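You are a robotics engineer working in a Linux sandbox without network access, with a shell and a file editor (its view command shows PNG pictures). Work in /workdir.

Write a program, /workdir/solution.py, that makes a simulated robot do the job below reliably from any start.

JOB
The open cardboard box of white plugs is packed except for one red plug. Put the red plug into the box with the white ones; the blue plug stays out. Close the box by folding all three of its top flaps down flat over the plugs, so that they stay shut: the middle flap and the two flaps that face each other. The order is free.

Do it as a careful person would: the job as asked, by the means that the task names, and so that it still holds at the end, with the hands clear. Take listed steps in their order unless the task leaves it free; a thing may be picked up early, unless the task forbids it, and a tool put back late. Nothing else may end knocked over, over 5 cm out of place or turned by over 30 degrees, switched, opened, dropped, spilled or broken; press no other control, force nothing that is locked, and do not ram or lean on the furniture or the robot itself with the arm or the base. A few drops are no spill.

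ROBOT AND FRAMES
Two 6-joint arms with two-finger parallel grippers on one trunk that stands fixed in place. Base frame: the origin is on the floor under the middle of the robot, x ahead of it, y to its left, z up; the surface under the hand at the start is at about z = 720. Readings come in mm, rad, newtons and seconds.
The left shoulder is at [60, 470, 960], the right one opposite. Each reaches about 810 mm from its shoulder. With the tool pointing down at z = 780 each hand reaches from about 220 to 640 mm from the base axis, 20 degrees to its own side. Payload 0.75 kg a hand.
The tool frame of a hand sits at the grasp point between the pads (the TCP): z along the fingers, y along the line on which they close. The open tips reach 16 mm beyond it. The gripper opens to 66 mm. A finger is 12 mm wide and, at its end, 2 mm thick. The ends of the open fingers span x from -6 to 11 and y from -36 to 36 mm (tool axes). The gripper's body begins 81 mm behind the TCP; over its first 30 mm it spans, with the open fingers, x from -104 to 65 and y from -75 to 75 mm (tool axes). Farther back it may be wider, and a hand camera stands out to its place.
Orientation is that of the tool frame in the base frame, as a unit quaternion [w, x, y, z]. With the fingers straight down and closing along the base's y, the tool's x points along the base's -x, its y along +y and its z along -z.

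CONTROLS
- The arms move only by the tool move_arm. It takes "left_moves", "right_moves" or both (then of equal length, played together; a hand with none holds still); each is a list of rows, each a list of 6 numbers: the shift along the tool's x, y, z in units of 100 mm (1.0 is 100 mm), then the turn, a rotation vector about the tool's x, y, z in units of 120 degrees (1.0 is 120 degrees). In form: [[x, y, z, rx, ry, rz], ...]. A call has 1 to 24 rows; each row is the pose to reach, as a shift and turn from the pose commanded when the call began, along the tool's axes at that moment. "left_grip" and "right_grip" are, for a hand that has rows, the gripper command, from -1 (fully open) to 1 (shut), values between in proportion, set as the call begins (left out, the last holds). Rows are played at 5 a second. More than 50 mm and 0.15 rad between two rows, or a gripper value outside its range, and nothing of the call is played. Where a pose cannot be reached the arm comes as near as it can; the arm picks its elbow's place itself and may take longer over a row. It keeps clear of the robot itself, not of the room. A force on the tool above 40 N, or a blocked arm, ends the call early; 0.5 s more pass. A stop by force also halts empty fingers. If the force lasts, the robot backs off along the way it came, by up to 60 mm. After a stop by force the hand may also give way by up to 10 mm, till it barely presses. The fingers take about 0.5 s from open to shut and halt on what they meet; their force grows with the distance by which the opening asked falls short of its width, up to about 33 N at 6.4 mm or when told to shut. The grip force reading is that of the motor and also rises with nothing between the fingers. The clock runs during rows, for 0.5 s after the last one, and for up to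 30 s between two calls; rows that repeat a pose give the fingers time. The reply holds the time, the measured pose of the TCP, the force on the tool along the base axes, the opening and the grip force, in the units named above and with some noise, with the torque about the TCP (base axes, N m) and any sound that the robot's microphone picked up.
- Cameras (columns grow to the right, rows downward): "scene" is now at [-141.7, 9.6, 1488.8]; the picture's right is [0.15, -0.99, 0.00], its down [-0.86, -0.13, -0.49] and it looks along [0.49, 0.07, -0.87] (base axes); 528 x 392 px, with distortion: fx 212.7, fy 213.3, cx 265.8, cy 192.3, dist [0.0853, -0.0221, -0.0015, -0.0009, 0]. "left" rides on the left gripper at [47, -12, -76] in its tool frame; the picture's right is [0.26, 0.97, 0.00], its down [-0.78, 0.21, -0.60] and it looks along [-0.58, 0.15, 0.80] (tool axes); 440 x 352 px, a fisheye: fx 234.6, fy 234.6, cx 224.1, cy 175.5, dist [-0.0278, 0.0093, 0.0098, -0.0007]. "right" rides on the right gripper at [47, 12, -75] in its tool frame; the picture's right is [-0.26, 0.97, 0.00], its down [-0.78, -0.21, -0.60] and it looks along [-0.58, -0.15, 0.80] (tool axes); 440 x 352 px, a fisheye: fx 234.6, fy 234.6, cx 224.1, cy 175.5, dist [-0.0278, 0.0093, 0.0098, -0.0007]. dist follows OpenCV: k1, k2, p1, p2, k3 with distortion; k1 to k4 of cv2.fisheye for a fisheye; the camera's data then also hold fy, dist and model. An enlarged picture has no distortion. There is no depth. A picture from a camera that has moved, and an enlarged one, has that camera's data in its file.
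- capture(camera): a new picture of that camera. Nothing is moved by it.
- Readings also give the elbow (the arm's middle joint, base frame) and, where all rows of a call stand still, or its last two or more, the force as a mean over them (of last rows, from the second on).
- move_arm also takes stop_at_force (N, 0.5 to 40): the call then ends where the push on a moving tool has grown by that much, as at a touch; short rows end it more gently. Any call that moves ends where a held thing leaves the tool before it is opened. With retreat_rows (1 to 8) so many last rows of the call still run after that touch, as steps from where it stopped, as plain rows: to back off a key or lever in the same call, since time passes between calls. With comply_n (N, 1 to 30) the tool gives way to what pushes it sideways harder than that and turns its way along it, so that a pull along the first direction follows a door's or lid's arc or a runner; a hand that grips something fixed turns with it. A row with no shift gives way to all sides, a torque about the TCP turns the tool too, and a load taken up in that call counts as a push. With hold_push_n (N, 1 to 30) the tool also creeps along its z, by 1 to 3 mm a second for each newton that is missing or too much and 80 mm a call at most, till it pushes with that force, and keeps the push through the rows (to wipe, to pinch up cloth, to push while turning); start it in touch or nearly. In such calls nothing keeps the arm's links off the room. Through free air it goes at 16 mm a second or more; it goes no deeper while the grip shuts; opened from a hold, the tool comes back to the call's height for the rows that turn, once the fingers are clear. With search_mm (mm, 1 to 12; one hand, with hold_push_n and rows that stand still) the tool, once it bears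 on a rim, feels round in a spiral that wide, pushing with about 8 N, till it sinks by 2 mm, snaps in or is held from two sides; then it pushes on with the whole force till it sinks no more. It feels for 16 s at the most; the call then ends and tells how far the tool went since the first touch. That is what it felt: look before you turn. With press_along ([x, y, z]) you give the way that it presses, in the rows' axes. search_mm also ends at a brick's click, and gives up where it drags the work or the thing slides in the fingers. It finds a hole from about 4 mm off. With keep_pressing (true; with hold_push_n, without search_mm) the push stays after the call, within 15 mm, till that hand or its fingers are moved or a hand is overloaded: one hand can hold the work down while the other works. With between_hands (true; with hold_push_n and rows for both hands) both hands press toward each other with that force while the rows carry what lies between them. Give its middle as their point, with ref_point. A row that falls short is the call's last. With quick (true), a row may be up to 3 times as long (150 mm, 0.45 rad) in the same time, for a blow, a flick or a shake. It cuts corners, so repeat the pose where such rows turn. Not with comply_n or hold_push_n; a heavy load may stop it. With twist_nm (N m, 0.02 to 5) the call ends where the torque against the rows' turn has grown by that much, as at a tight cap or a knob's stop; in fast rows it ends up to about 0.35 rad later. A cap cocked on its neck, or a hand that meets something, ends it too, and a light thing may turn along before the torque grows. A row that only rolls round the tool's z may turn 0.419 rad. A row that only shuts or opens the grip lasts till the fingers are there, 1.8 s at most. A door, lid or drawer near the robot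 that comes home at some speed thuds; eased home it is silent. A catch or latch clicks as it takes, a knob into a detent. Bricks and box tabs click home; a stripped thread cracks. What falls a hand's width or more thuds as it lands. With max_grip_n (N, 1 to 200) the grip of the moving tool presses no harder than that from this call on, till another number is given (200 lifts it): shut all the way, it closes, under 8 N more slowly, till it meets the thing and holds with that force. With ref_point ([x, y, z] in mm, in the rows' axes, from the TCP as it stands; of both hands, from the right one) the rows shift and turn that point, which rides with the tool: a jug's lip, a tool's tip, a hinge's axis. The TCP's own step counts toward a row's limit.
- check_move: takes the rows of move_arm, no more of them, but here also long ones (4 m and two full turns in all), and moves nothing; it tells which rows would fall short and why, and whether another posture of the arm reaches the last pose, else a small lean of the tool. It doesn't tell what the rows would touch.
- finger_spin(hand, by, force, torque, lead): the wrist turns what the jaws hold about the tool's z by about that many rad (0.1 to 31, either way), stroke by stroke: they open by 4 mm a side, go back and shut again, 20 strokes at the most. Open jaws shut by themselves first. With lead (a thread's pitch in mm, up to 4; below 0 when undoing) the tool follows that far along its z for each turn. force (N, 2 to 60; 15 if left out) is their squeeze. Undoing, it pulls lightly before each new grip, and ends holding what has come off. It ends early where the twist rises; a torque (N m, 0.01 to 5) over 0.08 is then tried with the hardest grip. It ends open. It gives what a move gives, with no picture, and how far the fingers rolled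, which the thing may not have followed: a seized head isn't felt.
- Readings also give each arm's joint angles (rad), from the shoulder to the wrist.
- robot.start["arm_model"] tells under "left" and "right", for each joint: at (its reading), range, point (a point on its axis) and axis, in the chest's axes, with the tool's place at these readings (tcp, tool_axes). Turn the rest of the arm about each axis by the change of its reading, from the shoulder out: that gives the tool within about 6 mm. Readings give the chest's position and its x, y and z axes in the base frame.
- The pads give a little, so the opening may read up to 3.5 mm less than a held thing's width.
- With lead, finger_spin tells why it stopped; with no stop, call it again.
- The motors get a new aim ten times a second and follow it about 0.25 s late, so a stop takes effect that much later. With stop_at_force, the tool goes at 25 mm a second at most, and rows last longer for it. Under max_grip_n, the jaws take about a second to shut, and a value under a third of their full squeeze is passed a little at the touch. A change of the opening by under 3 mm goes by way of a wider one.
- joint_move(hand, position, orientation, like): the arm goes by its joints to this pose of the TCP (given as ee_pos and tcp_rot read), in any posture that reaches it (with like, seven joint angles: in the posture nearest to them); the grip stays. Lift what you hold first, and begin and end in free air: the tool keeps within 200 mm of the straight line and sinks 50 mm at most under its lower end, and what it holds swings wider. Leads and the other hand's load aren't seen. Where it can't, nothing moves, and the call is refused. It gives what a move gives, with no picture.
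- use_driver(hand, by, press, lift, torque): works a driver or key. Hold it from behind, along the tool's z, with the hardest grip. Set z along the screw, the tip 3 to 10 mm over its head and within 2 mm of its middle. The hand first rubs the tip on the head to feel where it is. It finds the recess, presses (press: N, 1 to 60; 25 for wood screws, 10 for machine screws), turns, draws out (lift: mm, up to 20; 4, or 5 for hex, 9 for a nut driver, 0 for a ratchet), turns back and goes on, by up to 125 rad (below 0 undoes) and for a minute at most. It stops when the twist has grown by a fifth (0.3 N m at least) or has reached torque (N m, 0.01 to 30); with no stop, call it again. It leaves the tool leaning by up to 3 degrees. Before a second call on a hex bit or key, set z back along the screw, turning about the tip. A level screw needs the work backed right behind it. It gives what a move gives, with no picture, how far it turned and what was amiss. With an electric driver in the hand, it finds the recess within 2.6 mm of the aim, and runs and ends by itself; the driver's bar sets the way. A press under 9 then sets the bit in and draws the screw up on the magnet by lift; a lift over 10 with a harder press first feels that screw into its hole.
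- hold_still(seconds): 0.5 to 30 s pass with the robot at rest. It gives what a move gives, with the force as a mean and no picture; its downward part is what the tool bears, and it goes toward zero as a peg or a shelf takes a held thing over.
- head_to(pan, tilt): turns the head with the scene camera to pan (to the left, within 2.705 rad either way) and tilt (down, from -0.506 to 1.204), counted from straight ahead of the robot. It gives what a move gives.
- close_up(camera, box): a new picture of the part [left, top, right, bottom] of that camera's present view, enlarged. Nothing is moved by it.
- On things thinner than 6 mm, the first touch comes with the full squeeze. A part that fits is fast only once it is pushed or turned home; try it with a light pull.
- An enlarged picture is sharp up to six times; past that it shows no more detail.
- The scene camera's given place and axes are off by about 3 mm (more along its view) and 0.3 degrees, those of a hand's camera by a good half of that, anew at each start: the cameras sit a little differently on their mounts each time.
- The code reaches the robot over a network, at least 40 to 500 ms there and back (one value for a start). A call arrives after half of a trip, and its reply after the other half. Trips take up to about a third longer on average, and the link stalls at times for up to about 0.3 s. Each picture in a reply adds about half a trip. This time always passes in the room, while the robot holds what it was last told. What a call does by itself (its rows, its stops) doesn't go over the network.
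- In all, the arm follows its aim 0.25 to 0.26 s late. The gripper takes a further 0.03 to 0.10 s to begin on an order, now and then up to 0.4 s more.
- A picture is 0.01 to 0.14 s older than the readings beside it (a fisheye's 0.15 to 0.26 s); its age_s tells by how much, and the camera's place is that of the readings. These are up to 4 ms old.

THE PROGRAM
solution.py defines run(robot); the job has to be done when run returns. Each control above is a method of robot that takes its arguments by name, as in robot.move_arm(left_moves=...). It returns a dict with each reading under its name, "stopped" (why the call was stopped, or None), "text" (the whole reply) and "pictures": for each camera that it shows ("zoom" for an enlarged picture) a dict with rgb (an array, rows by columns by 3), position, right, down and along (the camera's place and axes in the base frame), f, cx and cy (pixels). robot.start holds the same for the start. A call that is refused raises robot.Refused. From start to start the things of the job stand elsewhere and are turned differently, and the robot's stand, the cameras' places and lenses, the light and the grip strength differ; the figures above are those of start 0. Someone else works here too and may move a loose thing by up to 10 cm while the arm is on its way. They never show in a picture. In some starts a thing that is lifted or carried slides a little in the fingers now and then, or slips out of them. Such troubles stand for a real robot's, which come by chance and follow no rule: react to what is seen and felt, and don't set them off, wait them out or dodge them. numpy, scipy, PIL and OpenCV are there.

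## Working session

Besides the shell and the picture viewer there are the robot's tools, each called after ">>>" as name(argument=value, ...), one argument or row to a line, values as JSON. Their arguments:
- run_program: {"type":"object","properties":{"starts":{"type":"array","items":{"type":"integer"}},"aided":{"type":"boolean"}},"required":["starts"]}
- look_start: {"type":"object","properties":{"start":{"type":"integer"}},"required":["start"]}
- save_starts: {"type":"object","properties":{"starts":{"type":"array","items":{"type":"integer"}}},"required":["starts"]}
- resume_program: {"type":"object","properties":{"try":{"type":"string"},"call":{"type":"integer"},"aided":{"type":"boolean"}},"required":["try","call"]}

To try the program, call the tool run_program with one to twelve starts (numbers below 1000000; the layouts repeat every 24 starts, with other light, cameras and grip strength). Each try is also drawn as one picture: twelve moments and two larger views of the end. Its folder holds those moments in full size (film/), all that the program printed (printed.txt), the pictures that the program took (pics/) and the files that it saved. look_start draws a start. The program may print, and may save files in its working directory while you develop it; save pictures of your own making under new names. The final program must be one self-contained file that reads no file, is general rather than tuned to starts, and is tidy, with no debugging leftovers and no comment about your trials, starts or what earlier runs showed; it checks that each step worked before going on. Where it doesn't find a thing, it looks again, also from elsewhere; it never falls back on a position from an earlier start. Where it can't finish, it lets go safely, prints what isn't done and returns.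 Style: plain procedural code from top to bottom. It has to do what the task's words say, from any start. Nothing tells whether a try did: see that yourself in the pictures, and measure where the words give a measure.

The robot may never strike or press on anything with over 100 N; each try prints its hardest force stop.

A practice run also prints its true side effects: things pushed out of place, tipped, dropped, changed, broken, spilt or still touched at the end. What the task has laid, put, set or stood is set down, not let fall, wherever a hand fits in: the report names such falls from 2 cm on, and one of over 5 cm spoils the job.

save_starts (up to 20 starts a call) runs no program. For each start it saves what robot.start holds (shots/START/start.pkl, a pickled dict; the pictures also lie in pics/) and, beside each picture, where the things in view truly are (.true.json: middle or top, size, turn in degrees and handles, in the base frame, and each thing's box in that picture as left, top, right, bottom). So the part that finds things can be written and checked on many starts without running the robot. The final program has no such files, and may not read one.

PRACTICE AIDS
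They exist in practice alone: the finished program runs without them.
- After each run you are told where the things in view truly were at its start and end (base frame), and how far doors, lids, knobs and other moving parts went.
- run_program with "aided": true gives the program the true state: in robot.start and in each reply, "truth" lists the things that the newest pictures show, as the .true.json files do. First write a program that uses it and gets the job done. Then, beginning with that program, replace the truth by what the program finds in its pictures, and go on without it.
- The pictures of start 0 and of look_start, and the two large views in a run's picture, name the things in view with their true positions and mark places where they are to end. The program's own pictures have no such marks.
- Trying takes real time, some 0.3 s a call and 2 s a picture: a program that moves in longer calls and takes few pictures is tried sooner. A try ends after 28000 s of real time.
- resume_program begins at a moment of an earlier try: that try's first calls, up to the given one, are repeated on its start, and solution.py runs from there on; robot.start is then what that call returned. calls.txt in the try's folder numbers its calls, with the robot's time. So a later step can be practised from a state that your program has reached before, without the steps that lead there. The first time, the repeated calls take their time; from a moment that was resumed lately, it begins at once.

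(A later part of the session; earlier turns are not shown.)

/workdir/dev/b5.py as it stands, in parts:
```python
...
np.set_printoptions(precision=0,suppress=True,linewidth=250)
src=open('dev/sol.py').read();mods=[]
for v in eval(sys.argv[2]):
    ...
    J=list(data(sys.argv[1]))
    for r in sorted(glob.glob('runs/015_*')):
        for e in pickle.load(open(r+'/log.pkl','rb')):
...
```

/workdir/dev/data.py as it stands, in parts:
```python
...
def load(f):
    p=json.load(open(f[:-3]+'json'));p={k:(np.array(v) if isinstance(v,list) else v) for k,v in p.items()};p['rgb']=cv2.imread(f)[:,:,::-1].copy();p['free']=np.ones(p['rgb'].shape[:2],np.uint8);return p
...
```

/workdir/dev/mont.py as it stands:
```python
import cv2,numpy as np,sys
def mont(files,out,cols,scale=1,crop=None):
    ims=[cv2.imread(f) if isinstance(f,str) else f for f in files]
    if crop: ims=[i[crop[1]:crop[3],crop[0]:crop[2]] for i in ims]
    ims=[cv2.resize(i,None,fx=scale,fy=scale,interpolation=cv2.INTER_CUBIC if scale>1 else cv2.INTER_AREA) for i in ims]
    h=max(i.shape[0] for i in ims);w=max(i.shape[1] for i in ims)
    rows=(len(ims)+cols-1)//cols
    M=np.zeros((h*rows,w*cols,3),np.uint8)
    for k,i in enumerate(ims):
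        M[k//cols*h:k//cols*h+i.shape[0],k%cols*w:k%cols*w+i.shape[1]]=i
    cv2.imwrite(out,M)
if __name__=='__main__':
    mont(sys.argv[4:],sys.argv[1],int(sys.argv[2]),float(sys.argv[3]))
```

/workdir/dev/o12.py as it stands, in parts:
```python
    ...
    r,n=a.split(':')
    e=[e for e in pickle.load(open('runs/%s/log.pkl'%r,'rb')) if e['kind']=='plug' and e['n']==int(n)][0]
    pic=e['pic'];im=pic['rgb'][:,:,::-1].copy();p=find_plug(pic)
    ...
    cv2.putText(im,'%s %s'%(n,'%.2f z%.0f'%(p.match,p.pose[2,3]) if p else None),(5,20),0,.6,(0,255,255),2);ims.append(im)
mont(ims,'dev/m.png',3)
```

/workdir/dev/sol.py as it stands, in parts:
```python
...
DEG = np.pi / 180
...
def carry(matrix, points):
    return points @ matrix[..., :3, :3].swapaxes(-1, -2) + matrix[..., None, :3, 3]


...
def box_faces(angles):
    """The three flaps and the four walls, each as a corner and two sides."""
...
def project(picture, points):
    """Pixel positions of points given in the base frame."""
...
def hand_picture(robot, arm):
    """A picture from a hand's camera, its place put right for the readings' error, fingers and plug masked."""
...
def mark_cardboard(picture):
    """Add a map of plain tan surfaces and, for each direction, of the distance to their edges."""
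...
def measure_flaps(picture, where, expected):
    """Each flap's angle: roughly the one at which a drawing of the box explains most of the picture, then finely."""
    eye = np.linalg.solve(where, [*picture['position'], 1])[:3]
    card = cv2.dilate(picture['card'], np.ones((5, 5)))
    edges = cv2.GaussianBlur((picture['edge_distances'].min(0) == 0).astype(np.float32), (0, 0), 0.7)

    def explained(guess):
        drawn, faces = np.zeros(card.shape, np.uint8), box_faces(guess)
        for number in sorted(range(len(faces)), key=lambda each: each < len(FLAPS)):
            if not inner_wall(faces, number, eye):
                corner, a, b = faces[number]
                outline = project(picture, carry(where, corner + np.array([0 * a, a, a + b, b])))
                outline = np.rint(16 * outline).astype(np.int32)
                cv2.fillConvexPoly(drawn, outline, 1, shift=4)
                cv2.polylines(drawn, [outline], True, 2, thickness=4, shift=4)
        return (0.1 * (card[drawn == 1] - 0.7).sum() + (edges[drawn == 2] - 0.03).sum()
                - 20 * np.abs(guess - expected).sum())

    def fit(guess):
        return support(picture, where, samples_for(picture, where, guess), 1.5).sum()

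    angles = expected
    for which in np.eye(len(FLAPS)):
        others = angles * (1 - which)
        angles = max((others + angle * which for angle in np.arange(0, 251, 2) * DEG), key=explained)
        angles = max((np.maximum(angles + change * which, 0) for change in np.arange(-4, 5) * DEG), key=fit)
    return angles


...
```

View /workdir/runs/017_start20004/film.png

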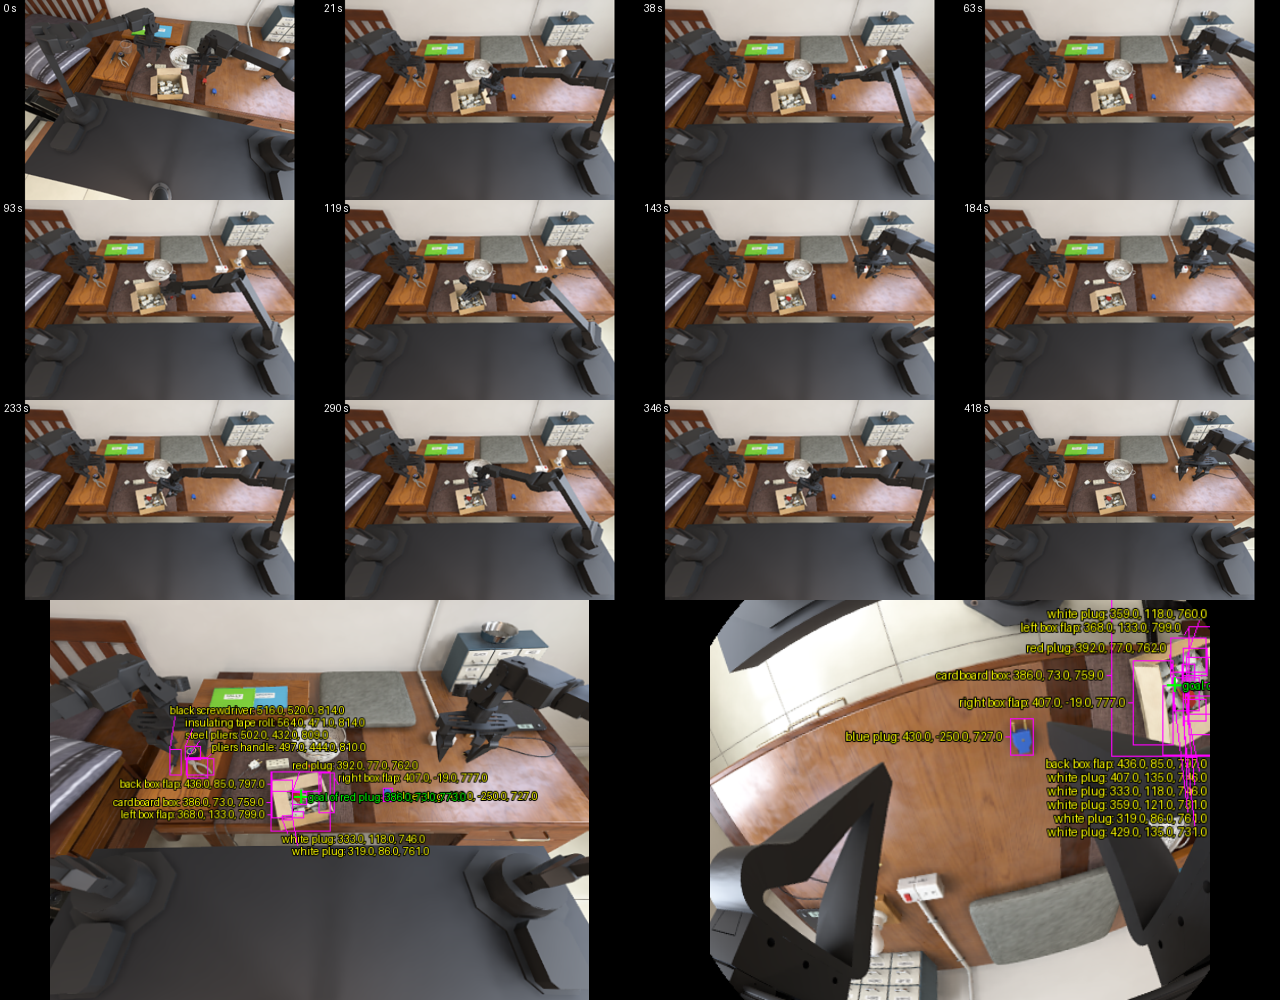

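```bash
cd /workdir && awk '/INJECT/{f=1} f' runs/017_start20007/trace.txt | sed -n 8,62p | cut -c1-215; echo; awk '/INJECT/{f=1} f' runs/017_start20005/trace.txt | sed -n 8,52p | cut -c1-215
```

```text
[35 t54] LOOK True match 0.68 [330.1 -12.2] 20.3 [101. 205. 212.] TRUE box [330.0, -13.0] 20 flaps [100.0, 204.3, 212.3] red [417.0, -163.0, 727.0] y-88.0 t90
[35 t54] INBOX False
[36 t54] PLUG [ 422.1 -163.   727.5] 1 h 15.0 match 0.88  [417.0, -163.0, 727.0] y-88.0 t90
[37 t61]    move right True to [ 278.  -140.2  915. ] miss [ 3.4 -0.2 -7.3] [-0.9  0.2 -0.4] F [3.4, -0.1, 6.5] gap 66.0 
[38 t61] SIGHT right True [47. 47. 47. 47.] err [ 1.   1.4 -1.9 -1.4 -0.2 -1.7] tip moved [ 2.1  8.6 -1.1] total [ 2.1  8.6 -1.1]
[39 t65]    grip 56 gap 55.9 squeeze 0.0  [417.0, -163.0, 727.0] y-88.0 t90
[40 t68]    move right True to [ 461. -162.  915.] miss [ 1.1  0.5 -1.6] [ 0.1  0.4 -0.4] F [-28.6, -16.4, -5.2] gap 55.9 
[41 t68] PLUG [ 428.  -159.8  725.5] 0 h 15.0 match 0.88  [417.0, -163.0, 727.0] y-88.0 t90
[42 t71]    move right True to [ 437.1 -159.8  780.5] miss [0.2 2.  0.5] [ 0.3 -0.4  0.6] F [5.5, 3.2, 4.5] gap 55.9 
[43 t71] PLUG [ 423.8 -158.6  727.5] 1 h 15.0 match 0.91  [417.0, -163.0, 727.0] y-88.0 t90
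[44 t74]    move right True to [ 432.8 -158.4  748.4] miss [3.4 0.1 6.9] [-0.4 -0.7 -0.7] F [-17.3, -14.4, 10.9] gap 55.9 TRUE box [330.0, -13.0] 20 flaps [100.0, 204.3, 212.3] red [417.0, -163.0, 727.0] y-88.0 t90
[45 t75]       step z 748.6 lag 5.2 [ 435.9 -158.8] F [-16.1, -13.0, 8.3]  [417.0, -163.0, 727.0] y-88.0 t90
[46 t76]       step z 748.8 lag 8.1 [ 436.2 -157.5] F [-19.9, -14.4, 10.7]  [417.0, -163.0, 727.0] y-88.0 t90
[47 t77]       step z 748.6 lag 10.7 [ 437.  -156.4] F [-14.1, -10.1, 12.8]  [417.0, -163.0, 727.0] y-88.0 t90
[48 t78]       step z 747.7 lag 12.6 [ 437.3 -156.3] F [-18.7, -13.8, 14.8]  [417.0, -163.0, 727.0] y-88.0 t90
[49 t80]       step z 747.7 lag 9.8 [ 437.3 -156.3] F [-11.3, -8.9, 10.8]  [417.0, -163.0, 727.0] y-88.0 t90
[50 t81]       step z 748.9 lag -6.8 [ 436.1 -157. ] F [0.7, -0.8, -1.1]  [417.0, -163.0, 727.0] y-88.0 t90
[50 t81]    move right True to [ 437.3 -156.3  749.7] miss [-1.2 -0.8 -0.8] [-0.1  0.4  0.3] F [0.7, -0.8, -1.1] gap 55.9 
[51 t82]    grip 0 gap 0.0 squeeze 21.5  [417.0, -163.0, 727.0] y-88.0 t90
[52 t84]    grip 56 gap 55.4 squeeze 0.0  [417.0, -163.0, 727.0] y-88.0 t90
[53 t86]    move right True to [ 435.  -155.9  915. ] miss [-3.6 -0.3 -6.1] [-0.2  0.5  0.3] F [-2.6, -1.0, -9.5] gap 55.4 
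[54 t89]    move right True to [ 330. -315. 1040.] miss [-0.6 -3.   5.5] [ 0.3 -1.1  0.3] F [12.4, 8.1, 6.1] gap 55.4 
[55 t90]    grip 66 gap 66.0 squeeze 0.0  [417.0, -163.0, 727.0] y-88.0 t90
[56 t90] LOOK True match 0.68 [330.1 -12.2] 20.3 [101. 205. 212.] TRUE box [330.0, -13.0] 20 flaps [100.0, 204.3, 212.3] red [417.0, -163.0, 727.0] y-88.0 t90
[56 t90] INBOX False
[57 t90] PLUG [ 423.1 -163.   725.9] 3 h 15.0 match 0.88  [417.0, -163.0, 727.0] y-88.0 t90
[58 t96]    move right True to [293.4 -71.9 915. ] miss [ 0.6  0.9 -7.7] [-0.9  0.8 -0.7] F [-8.0, -12.3, 0.8] gap 66.0 
[59 t96] SIGHT right True [67. 67. 67. 67.] err [ 0.3  1.4 -1.2 -0.9 -0.4 -2.8] tip moved [ 3.9  5.1 -4.2] total [ 3.9  5.1 -4.2]
[60 t99]    grip 56 gap 56.1 squeeze 0.1  [417.0, -163.0, 727.0] y-88.0 t90
[61 t101]    move right True to [ 462.  -161.1  915. ] miss [-0.3  0.7 -0.5] [0.3 0.1 0.7] F [-27.7, -17.0, -4.5] gap 56.1 
[62 t101] PLUG [ 427.2 -160.9  727.5] 3 h 15.0 match 0.89  [417.0, -163.0, 727.0] y-88.0 t90
[63 t104]    move right True to [ 436.2 -160.5  782.4] miss [0.6 0.  0.4] [-0. -0. -0.] F [5.2, 3.0, 4.8] gap 56.1 
[64 t104] PLUG [ 423.7 -163.   727.5] 3 h 15.0 match 0.91  [417.0, -163.0, 727.0] y-88.0 t90
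[65 t107]    move right True to [ 432.8 -162.6  748.4] miss [1.7 4.2 4.3] [ 0.7 -0.7 -0.2] F [-7.8, -5.5, 7.4] gap 56.1 TRUE box [330.0, -13.0] 20 flaps [100.0, 204.3, 212.3] red [417.0, -163.0, 727.0] y-88.0 t90
[66 t108]       step z 751.4 lag 10.4 [ 435.1 -158. ] F [-5.5, -3.6, 8.3]  [417.0, -163.0, 727.0] y-88.0 t90
[67 t109]       step z 746.2 lag 8.2 [ 434.7 -160.1] F [-19.2, -12.8, 7.6]  [417.0, -163.0, 727.0] y-88.0 t90
[68 t110]       step z 745.5 lag 10.5 [ 435.1 -160.3] F [-21.1, -14.2, 10.0]  [417.0, -163.0, 727.0] y-88.0 t90
[69 t111]       step z 746.1 lag 14.0 [ 435.9 -159.8] F [-21.3, -13.1, 12.8]  [417.0, -163.0, 727.0] y-88.0 t90
[70 t112]       step z 745.6 lag 10.6 [ 435.7 -159.9] F [-13.6, -8.6, 11.2]  [417.0, -163.0, 727.0] y-88.0 t90
[71 t114]       step z 745.7 lag -7.4 [ 434.6 -160.6] F [18.2, 12.9, -3.6]  [417.0, -163.0, 727.0] y-88.0 t90
[71 t114]    move right True to [ 435.7 -159.9  747.6] miss [-1.1 -0.7 -1.9] [-0.1  0.2  0.1] F [18.2, 12.9, -3.6] gap 56.1 
[72 t115]    grip 0 gap 0.0 squeeze 23.4  [417.0, -163.0, 727.0] y-88.0 t90
[73 t117]    grip 56 gap 55.4 squeeze 0.1  [417.0, -163.0, 727.0] y-88.0 t90
[74 t119]    move right True to [ 434.8 -161.7  915. ] miss [-1.7  1.4 -3.5] [ 0.1  0.7 -0.5] F [-2.6, -0.6, -8.8] gap 55.4 
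[75 t121]    move right True to [ 330. -315. 1040.] miss [-0.5 -3.   4.4] [ 0.2 -1.2  0.4] F [10.9, 7.1, 6.4] gap 55.4 
[76 t123]    grip 66 gap 66.0 squeeze 0.1  [417.0, -163.0, 727.0] y-88.0 t90
[77 t123] LOOK True match 0.68 [330.1 -12.2] 20.3 [101. 205. 212.] TRUE box [330.0, -13.0] 20 flaps [100.0, 204.3, 212.3] red [417.0, -163.0, 727.0] y-88.0 t90
[77 t123] INBOX False
[78 t123] PLUG [ 423.6 -163.9  725.9] 3 h 15.0 match 0.88  [417.0, -163.0, 727.0] y-88.0 t90
[79 t128]    move right True to [ 287.6 -101.8  915. ] miss [-1.1  1.7 -5.6] [-0.8  0.7 -0.1] F [3.3, 1.5, 6.5] gap 66.0 
[80 t128] SIGHT right True [56. 56. 56. 56.] err [ 0.9  1.1 -1.2 -1.3 -0.6 -2.3] tip moved [ 0.9  6.5 -2.8] total [ 0.9  6.5 -2.8]
[81 t132]    grip 56 gap 56.1 squeeze 0.1  [417.0, -163.0, 727.0] y-88.0 t90
[82 t134]    move right True to [ 462.4 -162.   915. ] miss [ 0.5 -0.8 -1.5] [-0.2  0.5 -0.3] F [-28.4, -16.2, -4.7] gap 56.1 
[83 t134] PLUG [ 426.2 -158.2  727.5] 3 h 15.0 match 0.89  [417.0, -163.0, 727.0] y-88.0 t90
[84 t138]    move right True to [ 435.2 -157.7  782.4] miss [0.7 2.1 0.4] [ 0.4 -0.1  0.6] F [4.5, 2.5, 5.3] gap 56.1 

[35 t50] LOOK True match 0.69 [344.4  73.8] -13.2 [102. 203. 237.] TRUE box [342.0, 73.0] -13 flaps [100.0, 204.3, 237.1] red [373.0, -64.0, 727.0] y-90.0 t90
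[35 t50] INBOX False
[36 t50] PLUG [383.5 -65.  724.2] 0 h 15.0 match 0.90  [373.0, -64.0, 727.0] y-90.0 t90
[37 t55]    move left True to [292.3 201.8 915. ] miss [ 0.6  1.  -4.2] [ 0.3  0.7 -0. ] F [-0.1, 0.1, 6.1] gap 66.0 
[38 t55] SIGHT left True [48. 48. 48. 48.] err [-0.9  0.9 -1.4 -1.4  1.2  1.1] tip moved [6.4 1.4 0.6] total [6.4 1.4 0.6]
[39 t58]    grip 56 gap 56.0 squeeze 0.0  [373.0, -64.0, 727.0] y-90.0 t90
[40 t62]    move left True to [250. -65. 915.] miss [-0.9  0.6 -1. ] [ 1.1 -1.  -0.2] F [-1.9, 11.1, 1.4] gap 56.0 
[41 t62] PLUG [394.9 -48.4 726. ] -9 h 15.0 match 0.86  [373.0, -64.0, 727.0] y-90.0 t90
[42 t65]    move left True to [391.8 -47.9 783.4] miss [ 0.5 -7.9  9.8] [-1.4 -0.3 -0.7] F [3.5, -8.2, 10.8] gap 55.2 
[43 t66]       step z 791.9 lag 23.3 [390.9 -53.8] F [11.2, -28.1, 14.1]  [373.0, -64.0, 727.0] y-90.0 t90
[43 t66]    move left True to [391.8 -47.9 783.4] miss [-1.  -5.8  8.4] [-0.8 -0.8 -1.1] F [11.2, -28.1, 14.1] gap 54.4 
[44 t67]       step z 765.9 lag -2.0 [387.9 -38.7] F [1.4, -4.3, 6.1]  [373.0, -64.0, 727.0] y-90.0 t90
[44 t67]    move left True to [391.8 -47.9 783.4] miss [ -3.9   9.2 -17.5] [1.4 1.6 1.5] F [1.4, -4.3, 6.1] gap 55.6 
[45 t67] PLUG [391.3 -51.8 724.3] 0 h 15.0 match 0.88  [373.0, -64.0, 727.0] y-90.0 t90
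[46 t69]    move left True to [389.6 -51.8 748. ] miss [ 4.8  2.7 -4. ] [ 0.3 -0.3  0.4] F [-12.8, 27.6, 5.2] gap 56.0 TRUE box [341.0, 99.0] -10 flaps [100.0, 204.4, 250.0] red [373.0, -64.0, 727.0] y-90.0 t90
[46 t69]    move left False to [394.4 -49.1 915. ] miss [   0.     0.  -171.1] [ 0. -0. -0.] F [-12.8, 27.6, 5.2] gap 56.0 
[46 t69]    move left False to [394.4 -49.1 900. ] miss [   0.     0.  -156.1] [ 0. -0. -0.] F [-12.8, 27.6, 5.2] gap 56.0 
[47 t71]    move left True to [394.4 -49.1 885. ] miss [-2.8  0.7 -2.6] [ 0.4  0.9 -0.2] F [-0.9, 0.1, -7.4] gap 56.0 
[48 t74]    move left True to [ 330.  315. 1040.] miss [-1.3  0.6  4.2] [-1.9 -1.  -0.1] F [10.5, -8.3, 5.1] gap 56.0 
[49 t77]    grip 66 gap 66.0 squeeze 0.0  [373.0, -64.0, 727.0] y-90.0 t90
[50 t77] LOOK True match 0.69 [343.6  99.7] -9.9 [102. 203. 250.] TRUE box [341.0, 99.0] -10 flaps [100.0, 204.4, 250.0] red [373.0, -64.0, 727.0] y-90.0 t90
[50 t77] INBOX False
[51 t77] PLUG [380.6 -64.2 729.2] 0 h 15.0 match 0.90  [373.0, -64.0, 727.0] y-90.0 t90
[52 t81]    move left True to [306.9 159.4 915. ] miss [-2.6  3.7 -8.3] [ 1.   0.5 -0.2] F [1.2, -0.7, 6.5] gap 66.0 
[53 t81] SIGHT left True [59. 58. 59. 59.] err [-1.1  0.6 -1.4  0.4  1.5 -1.3] tip moved [6.9 0.4 3.2] total [6.9 0.4 3.2]
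[54 t84]    grip 56 gap 56.0 squeeze 0.0  [373.0, -64.0, 727.0] y-90.0 t90
[56 t92]    move left True to [341.6 -64.2 915. ] miss [ 4.1 -0.1 -2.7] [ 1.2 -0.7  0.2] F [-4.4, 13.1, 0.3] gap 56.0 
[57 t93]       step z 911.8 lag -13.1 [341.3 -64.5] F [10.3, -30.6, 0.0]  [373.0, -64.0, 727.0] y-90.0 t90
[57 t93]    move left True to [341.6 -64.2 915. ] miss [-0.4 -0.3 -3.2] [-0.2  0.2  0.2] F [10.3, -30.6, 0.0] gap 56.0 
[58 t93] PLUG [384.  -50.9 727.5] 0 h 15.0 match 0.88  [373.0, -64.0, 727.0] y-90.0 t90
[59 t96]    move left True to [375.  -50.9 782.4] miss [1.3 1.5 4. ] [-0.  -0.2 -0.2] F [0.2, -3.8, 5.9] gap 56.0 
[60 t96]       step z 781.6 lag 10.1 [373.6 -51.4] F [-8.9, 23.8, 5.0]  [373.0, -64.0, 727.0] y-90.0 t90
[60 t96]    move left True to [375.  -50.9 782.4] miss [-1.3 -0.5 -0.9] [-0.1  0.2  0.2] F [-8.9, 23.8, 5.0] gap 56.0 
[61 t96] PLUG [389.1 -52.7 727.5] -3 h 15.0 match 0.89  [373.0, -64.0, 727.0] y-90.0 t90
[62 t99]    move left True to [380.1 -52.3 748.4] miss [ 3.1 -1.1  0.4] [ 0.  -0.4 -0.2] F [-9.1, 21.0, 6.0] gap 56.0 TRUE box [341.0, 99.0] -10 flaps [100.0, 204.4, 250.0] red [373.0, -64.0, 727.0] y-90.0 t90
[63 t100]       step z 747.1 lag 11.2 [383.3 -53.5] F [-6.6, 15.8, 6.1]  [373.0, -64.0, 727.0] y-90.0 t90
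[64 t101]       step z 744.6 lag 11.4 [383.6 -53.5] F [-6.6, 17.7, 5.2]  [373.0, -64.0, 727.0] y-90.0 t90
[65 t102]       step z 743.9 lag 13.5 [384.3 -54.7] F [-9.3, 22.4, 8.8]  [373.0, -64.0, 727.0] y-90.0 t90
[66 t103]       step z 743.6 lag 16.0 [384.3 -55. ] F [-7.5, 22.6, 9.6]  [373.0, -64.0, 727.0] y-90.0 t90
[67 t104]       step z 744.2 lag 13.8 [384.6 -55.6] F [-4.3, 12.7, 10.1]  [373.0, -64.0, 727.0] y-90.0 t90
[68 t105]       step z 742.4 lag -9.9 [381.9 -54.6] F [8.2, -16.7, -6.0]  [373.0, -64.0, 727.0] y-90.0 t90
[68 t105]    move left True to [384.6 -55.6 746.2] miss [-2.7  1.  -3.8] [ 0.7  0.8 -0.9] F [8.2, -16.7, -6.0] gap 56.0 
[69 t106]    grip 0 gap 26.8 squeeze 33.2  [374.0, -64.0, 728.0] y-95.0 t89
[70 t108]    move left True to [380.1 -52.3 915. ] miss [-0.9  1.7 -2.4] [-0.3  0.3  0.9] F [0.9, 0.3, -8.0] gap 26.8 
[71 t110]    move left True to [318.3  97.4 915. ] miss [2.7 2.5 6.6] [-0.8 -0.7 -0.2] F [6.0, -15.6, -1.9] gap 26.8 
```

```bash
cd /workdir && awk '/INJECT/{f=1} f' runs/017_start20007/trace.txt | sed -n 63,82p | cut -c1-215; sed -n 9,24p runs/017_start20007/trace.txt | cut -c1-200; ls runs/017_start20007/film runs/017_start20007/pics | head -60
```

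```text
[85 t138] PLUG [ 422.1 -159.9  725.5] 0 h 15.0 match 0.91  [417.0, -163.0, 727.0] y-88.0 t90
[86 t140]    move right True to [ 431.1 -159.9  746.5] miss [4.6 1.8 6.3] [ 0.5 -1.  -0.8] F [-6.1, -4.4, 9.3] gap 56.1 TRUE box [330.0, -13.0] 20 flaps [100.0, 204.3, 212.3] red [417.0, -163.0, 727.0] y-88.0 t90
[87 t141]       step z 751.6 lag 10.4 [ 435.9 -158.1] F [-9.3, -6.7, 10.1]  [417.0, -163.0, 727.0] y-88.0 t90
[88 t142]       step z 745.0 lag 6.7 [ 434.7 -159. ] F [-13.9, -11.2, 8.3]  [417.0, -163.0, 727.0] y-88.0 t90
[89 t143]       step z 743.4 lag 8.0 [ 434.5 -159.2] F [-7.8, -6.5, 8.3]  [417.0, -163.0, 727.0] y-88.0 t90
[90 t144]       step z 740.7 lag 8.2 [ 434.1 -159.5] F [-6.1, -5.7, 8.5]  [417.0, -163.0, 727.0] y-88.0 t90
[91 t146]       step z 740.2 lag 10.4 [ 435.2 -158.7] F [-20.6, -15.5, 10.9]  [417.0, -163.0, 727.0] y-88.0 t90
[92 t147]       step z 739.6 lag 12.7 [ 435.1 -158.2] F [-17.2, -14.1, 14.2]  [417.0, -163.0, 727.0] y-88.0 t90
[93 t148]       step z 739.6 lag 9.9 [ 435.1 -158.2] F [-12.1, -10.1, 10.2]  [417.0, -163.0, 727.0] y-88.0 t90
[94 t149]       step z 738.4 lag -9.1 [ 430.5 -160.1] F [19.3, 11.2, -4.1]  [417.0, -163.0, 727.0] y-88.0 t90
[94 t149]    move right True to [ 435.1 -158.2  741.6] miss [-4.5 -1.9 -3.2] [-0.4  0.8  0.3] F [19.3, 11.2, -4.1] gap 56.1 
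[95 t150]    grip 0 gap 26.6 squeeze 29.9  [416.0, -163.0, 728.0] y-91.0 t90
[96 t153]    move right True to [ 431.1 -159.9  915. ] miss [-2.3  1.6 -3.8] [0.  0.4 0.3] F [-1.6, -1.5, -8.8] gap 26.6 
[98 t162]    move right True to [309.4 -26.8 915. ] miss [ 1.4 -1.8  2.5] [-0.2 -1.3  0.5] F [6.9, 16.7, -0.7] gap 26.6 
[99 t162] SIGHT right True [64. 64. 64. 64.] err [ 0.2  1.1 -0.8 -1.  -0.  -2.3] tip moved [ 3.4 -6.4 -2.9] total [ 2.2  3.4 -4.1]
[100 t165]    move right True to [335.1  -7.5 825.4] miss [ 1.4 -2.6 -3.9] [-0.5  0.3 -0.7] F [1.2, 3.3, 5.6] gap 26.6 
[101 t166]       step z 826.3 lag -8.3 [331.9  -6.2] F [7.6, 12.9, -6.2]  [341.0, 0.0, 814.0] y125.0 t89
[101 t166]    move right True to [335.1  -7.5 825.4] miss [-3.2  1.3  0.9] [0.2 0.  0.4] F [7.6, 12.9, -6.2] gap 26.6 
[102 t168]    move right True to [335.1  -7.5 787.4] miss [ 1.3 -1.  -1. ] [0.  0.1 0.1] F [-0.2, -0.1, 5.3] gap 26.6 TRUE box [330.0, -13.0] 20 flaps [100.0, 204.3, 212.3] red [345.0, -1.0, 774.0] y125.0 t89
[103 t170]       step z 781.7 lag 9.3 [335.7  -9.5] F [-7.0, -13.4, 4.9]  [345.0, -2.0, 769.0] y125.0 t88
[11 t20]    move right True to [ 372.1 -231.8  915. ] miss [ 1.7 -0.8  5.6] [ 0.4 -0.7 -0.6] F [-1.2, -1.3, -8.8] gap 56.1 
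[12 t21]       step z 909.2 lag 4.4 [ 369.4 -229.7] F [2.3, 2.1, 5.7]  [460.0, -230.0, 727.0] y-90.0 t90
[12 t21]    move right True to [ 372.1 -231.8  915. ] miss [-2.6  2.2 -5.8] [-0.3  0.7  0.5] F [2.3, 2.1, 5.7] gap 56.1 
[13 t22]       step z 918.7 lag -5.3 [ 372.9 -234.9] F [-1.0, -1.4, -9.1]  [460.0, -230.0, 727.0] y-90.0 t90
[13 t22]    move right True to [ 372.1 -231.8  915. ] miss [ 0.9 -3.1  3.7] [-0.3 -0.2 -0.2] F [-1.0, -1.4, -9.1] gap 56.1 
[14 t22] PLUG [ 473.3 -220.3  727.5] -1 h 15.0 match 0.88  [460.0, -230.0, 727.0] y-90.0 t90
[15 t25]    move right True to [ 473.  -220.3  785.2] miss [ 1.6  2.  -2.1] [ 0.2  0.1 -0.2] F [3.6, 3.1, 5.3] gap 56.1 
[16 t25] PLUG [ 465.4 -223.6  727.5] 0 h 15.0 match 0.91  [460.0, -230.0, 727.0] y-90.0 t90
[17 t28]    move right True to [ 465.1 -223.6  751.2] miss [-1.8  1.8 -1.3] [-0.   0.1  0.4] F [-2.6, -1.1, 4.5] gap 56.1 TRUE box [330.0, -13.0] 20 flaps [100.0, 204.3, 212.3] red [460.0, -230.0, 727
[18 t29]       step z 746.7 lag 7.7 [ 463.8 -221.8] F [-11.5, -7.0, 5.2]  [460.0, -230.0, 727.0] y-90.0 t90
[19 t30]       step z 744.4 lag 8.3 [ 464.6 -223.4] F [-9.7, -6.0, 5.5]  [460.0, -230.0, 727.0] y-90.0 t90
[20 t31]       step z 741.3 lag 8.1 [ 464.6 -223.5] F [-7.9, -4.8, 5.7]  [460.0, -230.0, 727.0] y-90.0 t90
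[21 t32]       step z 738.4 lag 8.1 [ 464.6 -223.9] F [-9.4, -5.6, 5.1]  [460.0, -230.0, 727.0] y-90.0 t90
[22 t34]       step z 734.8 lag 7.4 [ 464.7 -223.9] F [-10.4, -6.0, 6.1]  [460.0, -230.0, 727.0] y-90.0 t90
[23 t35]       step z 733.4 lag 8.8 [ 464.3 -224.2] F [-10.6, -6.0, 8.8]  [460.0, -230.0, 727.0] y-90.0 t90
[24 t36]       step z 733.9 lag 6.5 [ 465.3 -223.4] F [-7.3, -4.9, 3.9]  [460.0, -230.0, 727.0] y-90.0 t90
runs/017_start20007/film:
00_0s.png
01_14s.png
02_37s.png
03_53s.png
04_74s.png
05_99s.png
06_117s.png
07_148s.png
08_176s.png
09_208s.png
10_260s.png
11_297s.png

runs/017_start20007/pics:
000_left.json
000_left.png
000_right.json
000_right.png
000_scene.json
000_scene.png
005_scene.json
005_scene.png
006_zoom.json
006_zoom.png
007_zoom.json
007_zoom.png
008_zoom.json
008_zoom.png
011_right.json
011_right.png
017_right.json
017_right.png
020_right.json
020_right.png
040_right.json
040_right.png
044_zoom.json
044_zoom.png
045_zoom.json
045_zoom.png
048_right.json
048_right.png
052_right.json
052_right.png
054_right.json
054_right.png
070_zoom.json
070_zoom.png
071_zoom.json
071_zoom.png
074_right.json
074_right.png
078_right.json
078_right.png
081_right.json
081_right.png
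096_zoom.json
096_zoom.png
097_zoom.json
```

```bash
cd /workdir && cat > dev/b8.py <<'E'
import sys,pickle,glob
sys.path.insert(0,'dev')
from sol import *
from multiprocessing import Pool
np.set_printoptions(precision=0,suppress=True,linewidth=250)
class R:
    def __init__(s,pic): s.pic=pic
    def capture(s,camera): return {'pictures':{camera:s.pic}}
def one(r):
    L=pickle.load(open(r+'/log.pkl','rb'));o=[];first=False
    for e in L:
        if e['kind']=='look': first=True;T=e['truth']
        if e['kind']=='sight' and first:
            first=False;arm=e['arm'];box=e['before'][1]
            if not arm.error.any(): continue
            true=np.array([T[n+' box flap']['now'] for n in('back','left','right')])
            pic=hand_picture(R(e['pic']),arm);mark_cardboard(pic)
            a=measure_flaps(pic,box.pose,box.angles)/DEG
            k=[i for i in range(3) if true[i]>8]
            if k: o.append((r[5:],e['n'],arm.side,k[0],true,box.angles/DEG,a))
    return o
if __name__=='__main__':
    with Pool(2) as P: O=sum(P.map(one,sorted(glob.glob(sys.argv[1]))),[])
    for o in O:
        k=o[3];odd=abs(o[4][k]-(100,204,212)[k])>3
        if odd or abs(o[6][k]-o[4][k])>5: print(*o)
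    for k in range(3): print(k,np.percentile([o[6][k]-o[4][k] for o in O if o[3]==k],[0,5,50,95,100]),sum(o[3]==k for o in O))
E
OMP_NUM_THREADS=1 python3 dev/b8.py 'runs/01[567]_*'; sed -n 30,50p runs/017_start20007/calls.txt | cut -c1-150
```

```text
015_start20001 58 right 0 [ 21. 204. 212.] [ 21. 202. 208.] [ 19. 203. 210.]
015_start20001 87 left 1 [ -0.  24. 213.] [  0.  24. 209.] [  0.  22. 216.]
015_start20001 115 right 2 [-0. -0. 28.] [ 0.  0. 32.] [ 0.  0. 28.]
015_start20002 9 right 0 [100. 204. 212.] [107. 201. 205.] [110. 203. 212.]
015_start20002 42 left 0 [100. 204. 212.] [107. 202. 205.] [108. 204. 230.]
015_start20002 53 left 0 [ 27. 204. 212.] [ 10. 202. 205.] [ 27. 204. 208.]
015_start20002 88 left 1 [ -0.  85. 212.] [  2.  82. 210.] [  1.  78. 222.]
015_start20007 9 right 0 [100. 204. 212.] [102. 204. 211.] [127. 205. 211.]
015_start20007 59 left 0 [ 33. 204. 212.] [ 15. 204. 211.] [ 30. 202. 216.]
015_start20007 80 left 1 [ -0. 205. 212.] [  0. 204. 211.] [  0. 182. 214.]
015_start20007 92 left 1 [ -0.  36. 213.] [  0.  35. 211.] [  0.  34. 210.]
015_start20007 119 right 2 [-0. -0. 33.] [ 0.  0. 32.] [ 0.  0. 33.]
015_start2026 31 right 0 [100. 204. 212.] [102. 203. 213.] [116. 204. 212.]
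015_start2026 71 left 0 [100. 204. 212.] [102. 203. 213.] [122. 204. 218.]
015_start2026 82 left 0 [ 33. 204. 212.] [  6. 203. 213.] [ 32. 204. 214.]
015_start2026 104 left 0 [ 33.  86. 212.] [  7.  69. 213.] [ 31.  82. 212.]
015_start2026 124 right 0 [ 32.  86. 213.] [ 13.  76. 213.] [ 30.  90. 212.]
015_start2026 144 left 1 [ -0.  86. 213.] [  0.  74. 211.] [  0.  74. 220.]
015_start2026 174 right 2 [-0. -0. 21.] [ 0.  0. 21.] [ 0.  0. 20.]
015_start6007 9 right 0 [100. 204. 212.] [102. 203. 212.] [119. 203. 208.]
015_start6007 43 left 0 [100. 204. 212.] [102. 203. 212.] [165. 206. 220.]
015_start6007 54 left 0 [ 64. 204. 212.] [ 12. 203. 212.] [ 62. 193. 214.]
015_start6007 101 right 2 [-0. -0. 89.] [ 0.  0. 86.] [ 0.  0. 86.]
016_start20002 9 right 0 [100. 204. 212.] [102. 204. 212.] [132. 205. 210.]
016_start20002 29 right 0 [100. 204. 212.] [102. 205. 212.] [113. 205. 211.]
016_start20002 54 right 0 [100. 204. 212.] [102. 204. 212.] [ 40. 206. 212.]
016_start20002 106 right 2 [ -0.  -0. 213.] [  0.   0. 218.] [ 0.  4. 94.]
016_start20002 128 right 2 [-0. -0. 48.] [ 0.  0. 48.] [ 0.  0. 47.]
016_start20003 63 left 0 [100. 204. 212.] [102. 203. 213.] [152. 204. 212.]
016_start20003 104 right 2 [ -0.   2. 213.] [  0.   1. 214.] [ 26.   0. 100.]
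016_start20004 9 right 0 [100. 204. 212.] [102. 204. 213.] [122. 202. 212.]
016_start20004 19 right 0 [100. 204. 212.] [102. 204. 212.] [122. 206. 211.]
016_start20004 53 right 0 [100. 204. 212.] [102. 204. 212.] [108. 202. 212.]
016_start20004 126 left 1 [ -0. 250. 213.] [  0. 104. 212.] [  0. 253. 208.]
016_start20004 146 left 1 [ -0. 250. 213.] [  0. 103. 212.] [  0. 103. 220.]
016_start20004 166 left 1 [ -0. 250. 213.] [  0. 105. 212.] [  0. 250. 222.]
016_start20004 186 left 1 [ -0. 250. 213.] [  0. 105. 212.] [  0. 252. 210.]
016_start20005 32 right 0 [100. 204. 212.] [102. 203. 214.] [ 42. 204. 210.]
016_start20005 44 right 0 [100. 204. 212.] [102. 203. 214.] [110. 204. 211.]
016_start20005 50 left 0 [100. 204. 212.] [101. 203. 214.] [112. 206. 210.]
016_start20007 9 right 0 [100. 204. 212.] [102. 205. 212.] [122. 204. 212.]
016_start20007 80 left 1 [ -0. 204. 212.] [  0. 205. 212.] [  1. 173. 216.]
016_start2026 9 right 0 [100. 204. 212.] [102. 204. 212.] [106. 202. 211.]
016_start2026 40 right 0 [100. 204. 212.] [102. 204. 212.] [152. 205. 211.]
016_start2026 124 right 2 [ -0.  -0. 213.] [  0.   0. 212.] [ 0.  4. 86.]
016_start2026 144 right 2 [ -0.  -0. 227.] [  0.   0. 229.] [  0.   0. 228.]
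017_start20002 35 right 0 [100. 204. 231.] [102. 203. 230.] [117. 196. 231.]
017_start20002 73 left 0 [100. 204. 231.] [102. 203. 230.] [108. 203. 228.]
017_start20002 113 right 2 [ -0.  -0. 231.] [  0.   0. 230.] [  0.   0. 230.]
017_start20004 9 right 0 [100. 204. 212.] [102. 204. 213.] [117. 202. 213.]
017_start20004 38 right 0 [100. 204. 212.] [102. 204. 212.] [114. 206. 209.]
017_start20004 99 left 1 [ -0. 205. 250.] [  0. 204.  75.] [  1. 196.  32.]
017_start20004 120 right 2 [ -0.  -0. 250.] [ 0.  0. 75.] [  0.   0. 245.]
017_start20004 139 right 2 [ -0.  -0. 250.] [ 0.  0. 75.] [  0.   0. 249.]
017_start20004 159 right 2 [ -0.  -0. 250.] [ 0.  0. 75.] [ 0.  1. 78.]
017_start20004 179 right 2 [ -0.  -0. 250.] [ 0.  0. 75.] [  0.   0. 246.]
017_start20004 199 right 2 [ -0.  -0. 250.] [ 0.  0. 75.] [  0.   0. 249.]
017_start20005 38 left 0 [100. 204. 237.] [102. 203. 237.] [126. 205. 214.]
017_start20005 53 left 0 [100. 204. 250.] [102. 203. 250.] [136. 205. 224.]
017_start20005 91 left 0 [100. 204. 250.] [102. 203. 250.] [122. 206. 218.]
017_start20005 124 right 2 [ -0.  -0. 250.] [  0.   0. 250.] [  0.   0. 250.]
017_start20007 9 right 0 [100. 204. 212.] [101. 205. 212.] [132. 205. 211.]
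017_start20007 38 right 0 [100. 204. 212.] [101. 205. 212.] [106. 209. 211.]
017_start20007 59 right 0 [100. 204. 212.] [101. 205. 212.] [106. 205. 212.]
017_start20007 80 right 0 [100. 204. 212.] [101. 205. 212.] [131. 205. 211.]
017_start20008 9 right 0 [100. 204. 212.] [102. 204. 213.] [144. 203. 212.]
017_start20010 9 right 0 [100. 204. 212.] [102. 205. 212.] [124. 203. 212.]
017_start20010 37 right 0 [100. 204. 212.] [102. 205. 212.] [108. 202. 212.]
017_start20010 96 left 1 [ -0. 204. 212.] [  0. 204. 212.] [  0. 196. 214.]
0 [-60.  -3.   4.  41.  65.] 68
1 [-147.  -29.   -1.    3.    4.] 27
2 [-172. -123.   -1.    1.    3.] 31
30 45.7 s move_arm
31 47.6 s move_arm
32 47.8 s capture
33 52.8 s move_arm
34 54.5 s move_arm
35 54.6 s close_up
36 56.5 s close_up
37 60.8 s move_arm
38 61.0 s capture
39 64.7 s move_arm
40 68.3 s move_arm
41 68.5 s capture
42 71.3 s move_arm
43 71.5 s capture
44 74.0 s move_arm
45 75.2 s move_arm
46 76.2 s move_arm
47 77.3 s move_arm
48 78.4 s move_arm
49 79.5 s move_arm
50 80.6 s move_arm
```

```bash
cd /workdir && cat > dev/o13.py <<'E'
import sys,pickle,types
sys.path.insert(0,'dev')
from mont import mont
src=open('dev/sol.py').read().replace("    angles = expected\n","    global EX, FIT; EX, FIT = explained, fit\n    angles = expected\n")
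m=types.ModuleType('m');exec(src,m.__dict__);globals().update({k:v for k,v in m.__dict__.items() if k[0]!='_'})
np.set_printoptions(precision=0,suppress=True,linewidth=250)
ims=[]
for a in sys.argv[1:]:
    r,n,k=a.split(':');k=int(k)
    e=[e for e in pickle.load(open('runs/%s/log.pkl'%r,'rb')) if e['kind']=='look' and e['n']==int(n)][0]
    pic=dict(e['pic']);mark_cardboard(pic);where=e['box'].pose;true=np.array([e['truth'][n+' box flap']['now'] for n in('back','left','right')])*DEG
    ex=true.copy();ex[k]=212*DEG
    got=measure_flaps(pic,where,ex);print(a,true/DEG,got/DEG)
    A=np.arange(0,251,10)
    def g(x): t=true.copy();t[k]=x*DEG;return t
    print(A);print(np.array([m.EX(g(x))+20*np.abs(g(x)-ex).sum() for x in A])-m.EX(true));print(np.array([m.FIT(g(x)) for x in A]))
    c=project(pic,where[:3,3]+790*Z).astype(int)
    for ang in(None,true,got):
        im=cv2.resize(pic['rgb'][:,:,::-1],None,fx=2,fy=2,interpolation=cv2.INTER_CUBIC)
        if ang is not None:
            for corner,p,q in box_faces(ang): cv2.polylines(im,[np.rint(2*project(pic,carry(where,corner+np.array([0*p,p,p+q,q])))).astype(np.int32)],True,(0,255,0),1)
        ims.append(cv2.resize(im[max(2*c[1]-330,0):2*c[1]+330,max(2*c[0]-400,0):2*c[0]+400],(500,412)))
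mont(ims,'dev/m.png',3)
E
python3 dev/o13.py 017_start20004:78:2 016_start20004:124:1 017_start20005:50:2
```

```text
017_start20004:78:2 [100. 205. 250.] [102. 204.  77.]
[  0  10  20  30  40  50  60  70  80  90 100 110 120 130 140 150 160 170 180 190 200 210 220 230 240 250]
[-207. -233. -245. -191. -165. -132.  -57.   10.   76.  -44. -181. -309. -420. -512. -584. -633. -656. -655. -631. -584. -519. -435. -338. -227. -109.   13.]
[22. 19. 14. 12. 15. 13. 12. 50. 50. 11. 11. 11. 11. 11. 11. 11. 11. 11. 11. 11. 11. 11. 11. 11. 11. 50.]
016_start20004:124:1 [ -0. 250. 213.] [  0. 250. 212.]
[  0  10  20  30  40  50  60  70  80  90 100 110 120 130 140 150 160 170 180 190 200 210 220 230 240 250]
[-756. -757. -762. -704. -669. -631. -554. -433. -312. -234. -225. -305. -427. -536. -625. -691. -737. -761. -758. -729. -678. -610. -522. -417. -304.   13.]
[ 8. 10.  6.  5.  7.  5.  4.  6. 42. 40. 24. 21. 17. 17. 17. 15. 13. 13. 12. 13. 14. 18. 18. 18. 20. 49.]
017_start20005:50:2 [100. 204. 250.] [102. 203. 250.]
[  0  10  20  30  40  50  60  70  80  90 100 110 120 130 140 150 160 170 180 190 200 210 220 230 240 250]
[-725. -722. -747. -736. -692. -642. -566. -513. -407. -375. -333. -318. -260. -378. -489. -585. -657. -703. -722. -714. -681. -624. -544. -443. -327.   13.]
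[29. 30. 28. 25. 24. 27. 27. 27. 28. 55. 56. 39. 46. 40. 40. 35. 35. 35. 35. 35. 35. 35. 35. 41. 42. 71.]
```

View /workdir/dev/m.png

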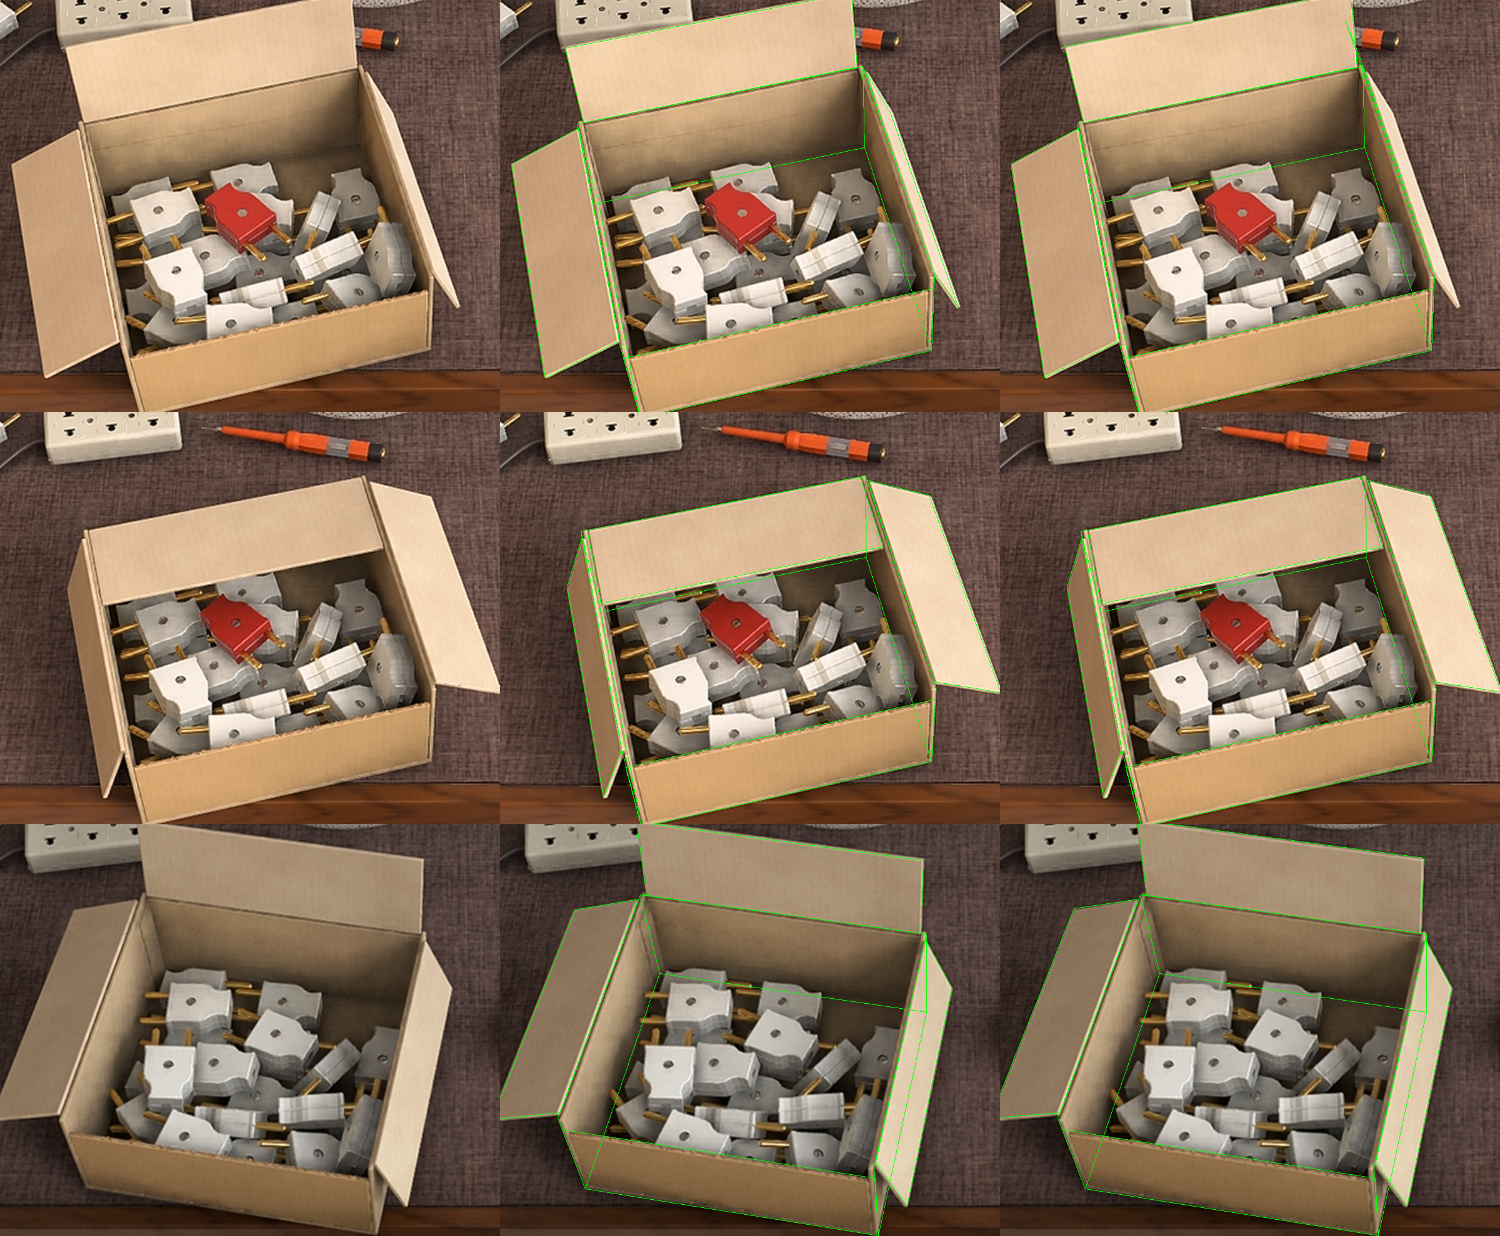

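```bash
cd /workdir && sed -i "s#glob.glob('runs/015_\*')#glob.glob('runs/01[567]_*')#" dev/b5.py && OMP_NUM_THREADS=1 timeout 570 python3 dev/b5.py '01[34]' '[[],[("- 20 * np.abs(guess","- 50 * np.abs(guess")],[("- 20 * np.abs(guess","- 80 * np.abs(guess")]]'
```

```text
variant 0 260
   0  shut [0. 0. 0. 0. 0.] 0 [] open [0. 1. 2. 3. 3.] 0 [] 21>20 27>26 33>30 33>31 33>30 33>30 33>30 32>30 64>64
   1  shut [0. 0. 0. 0. 1.] 0 [] open [-2. -1. -0.  1.  6.] 0 [] 24>22 85>82 85>82 36>33 86>74 86>74 86>74 86>75 86>84 2>2 2>2 2>2
   2  shut [0. 0. 0. 1. 1.] 0 [] open [-175.   -1.    0.    1.    5.] 8 ['017_start20004:78', '017_start20004:97'] 28>27 33>32 21>20 89>87 48>48
variant 1 260
   0  shut [0. 0. 0. 0. 0.] 0 [] open [0. 1. 2. 3. 3.] 0 [] 21>20 27>26 33>30 33>31 33>30 33>30 33>30 32>30 64>64
   1  shut [0. 0. 0. 0. 1.] 0 [] open [-2. -1. -0.  1.  2.] 0 [] 24>22 85>82 85>82 36>33 86>74 86>74 86>74 86>75 86>84 2>2 2>2 2>2
   2  shut [0. 0. 0. 1. 1.] 0 [] open [-2. -1.  0.  1.  5.] 0 [] 28>27 33>32 21>20 89>87 48>48
variant 2 260
   0  shut [0. 0. 0. 0. 0.] 0 [] open [0. 1. 2. 3. 3.] 0 [] 21>20 27>26 33>30 33>31 33>30 33>30 33>30 32>30 64>64
   1  shut [0. 0. 0. 0. 1.] 0 [] open [-2. -1. -0.  1.  2.] 0 [] 24>22 85>82 85>82 36>33 86>74 86>74 86>74 86>75 86>84 2>2 2>2 2>2
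   2  shut [0. 0. 0. 1. 1.] 0 [] open [-2. -1.  0.  1.  5.] 0 [] 28>27 33>32 21>20 89>87 48>48
```

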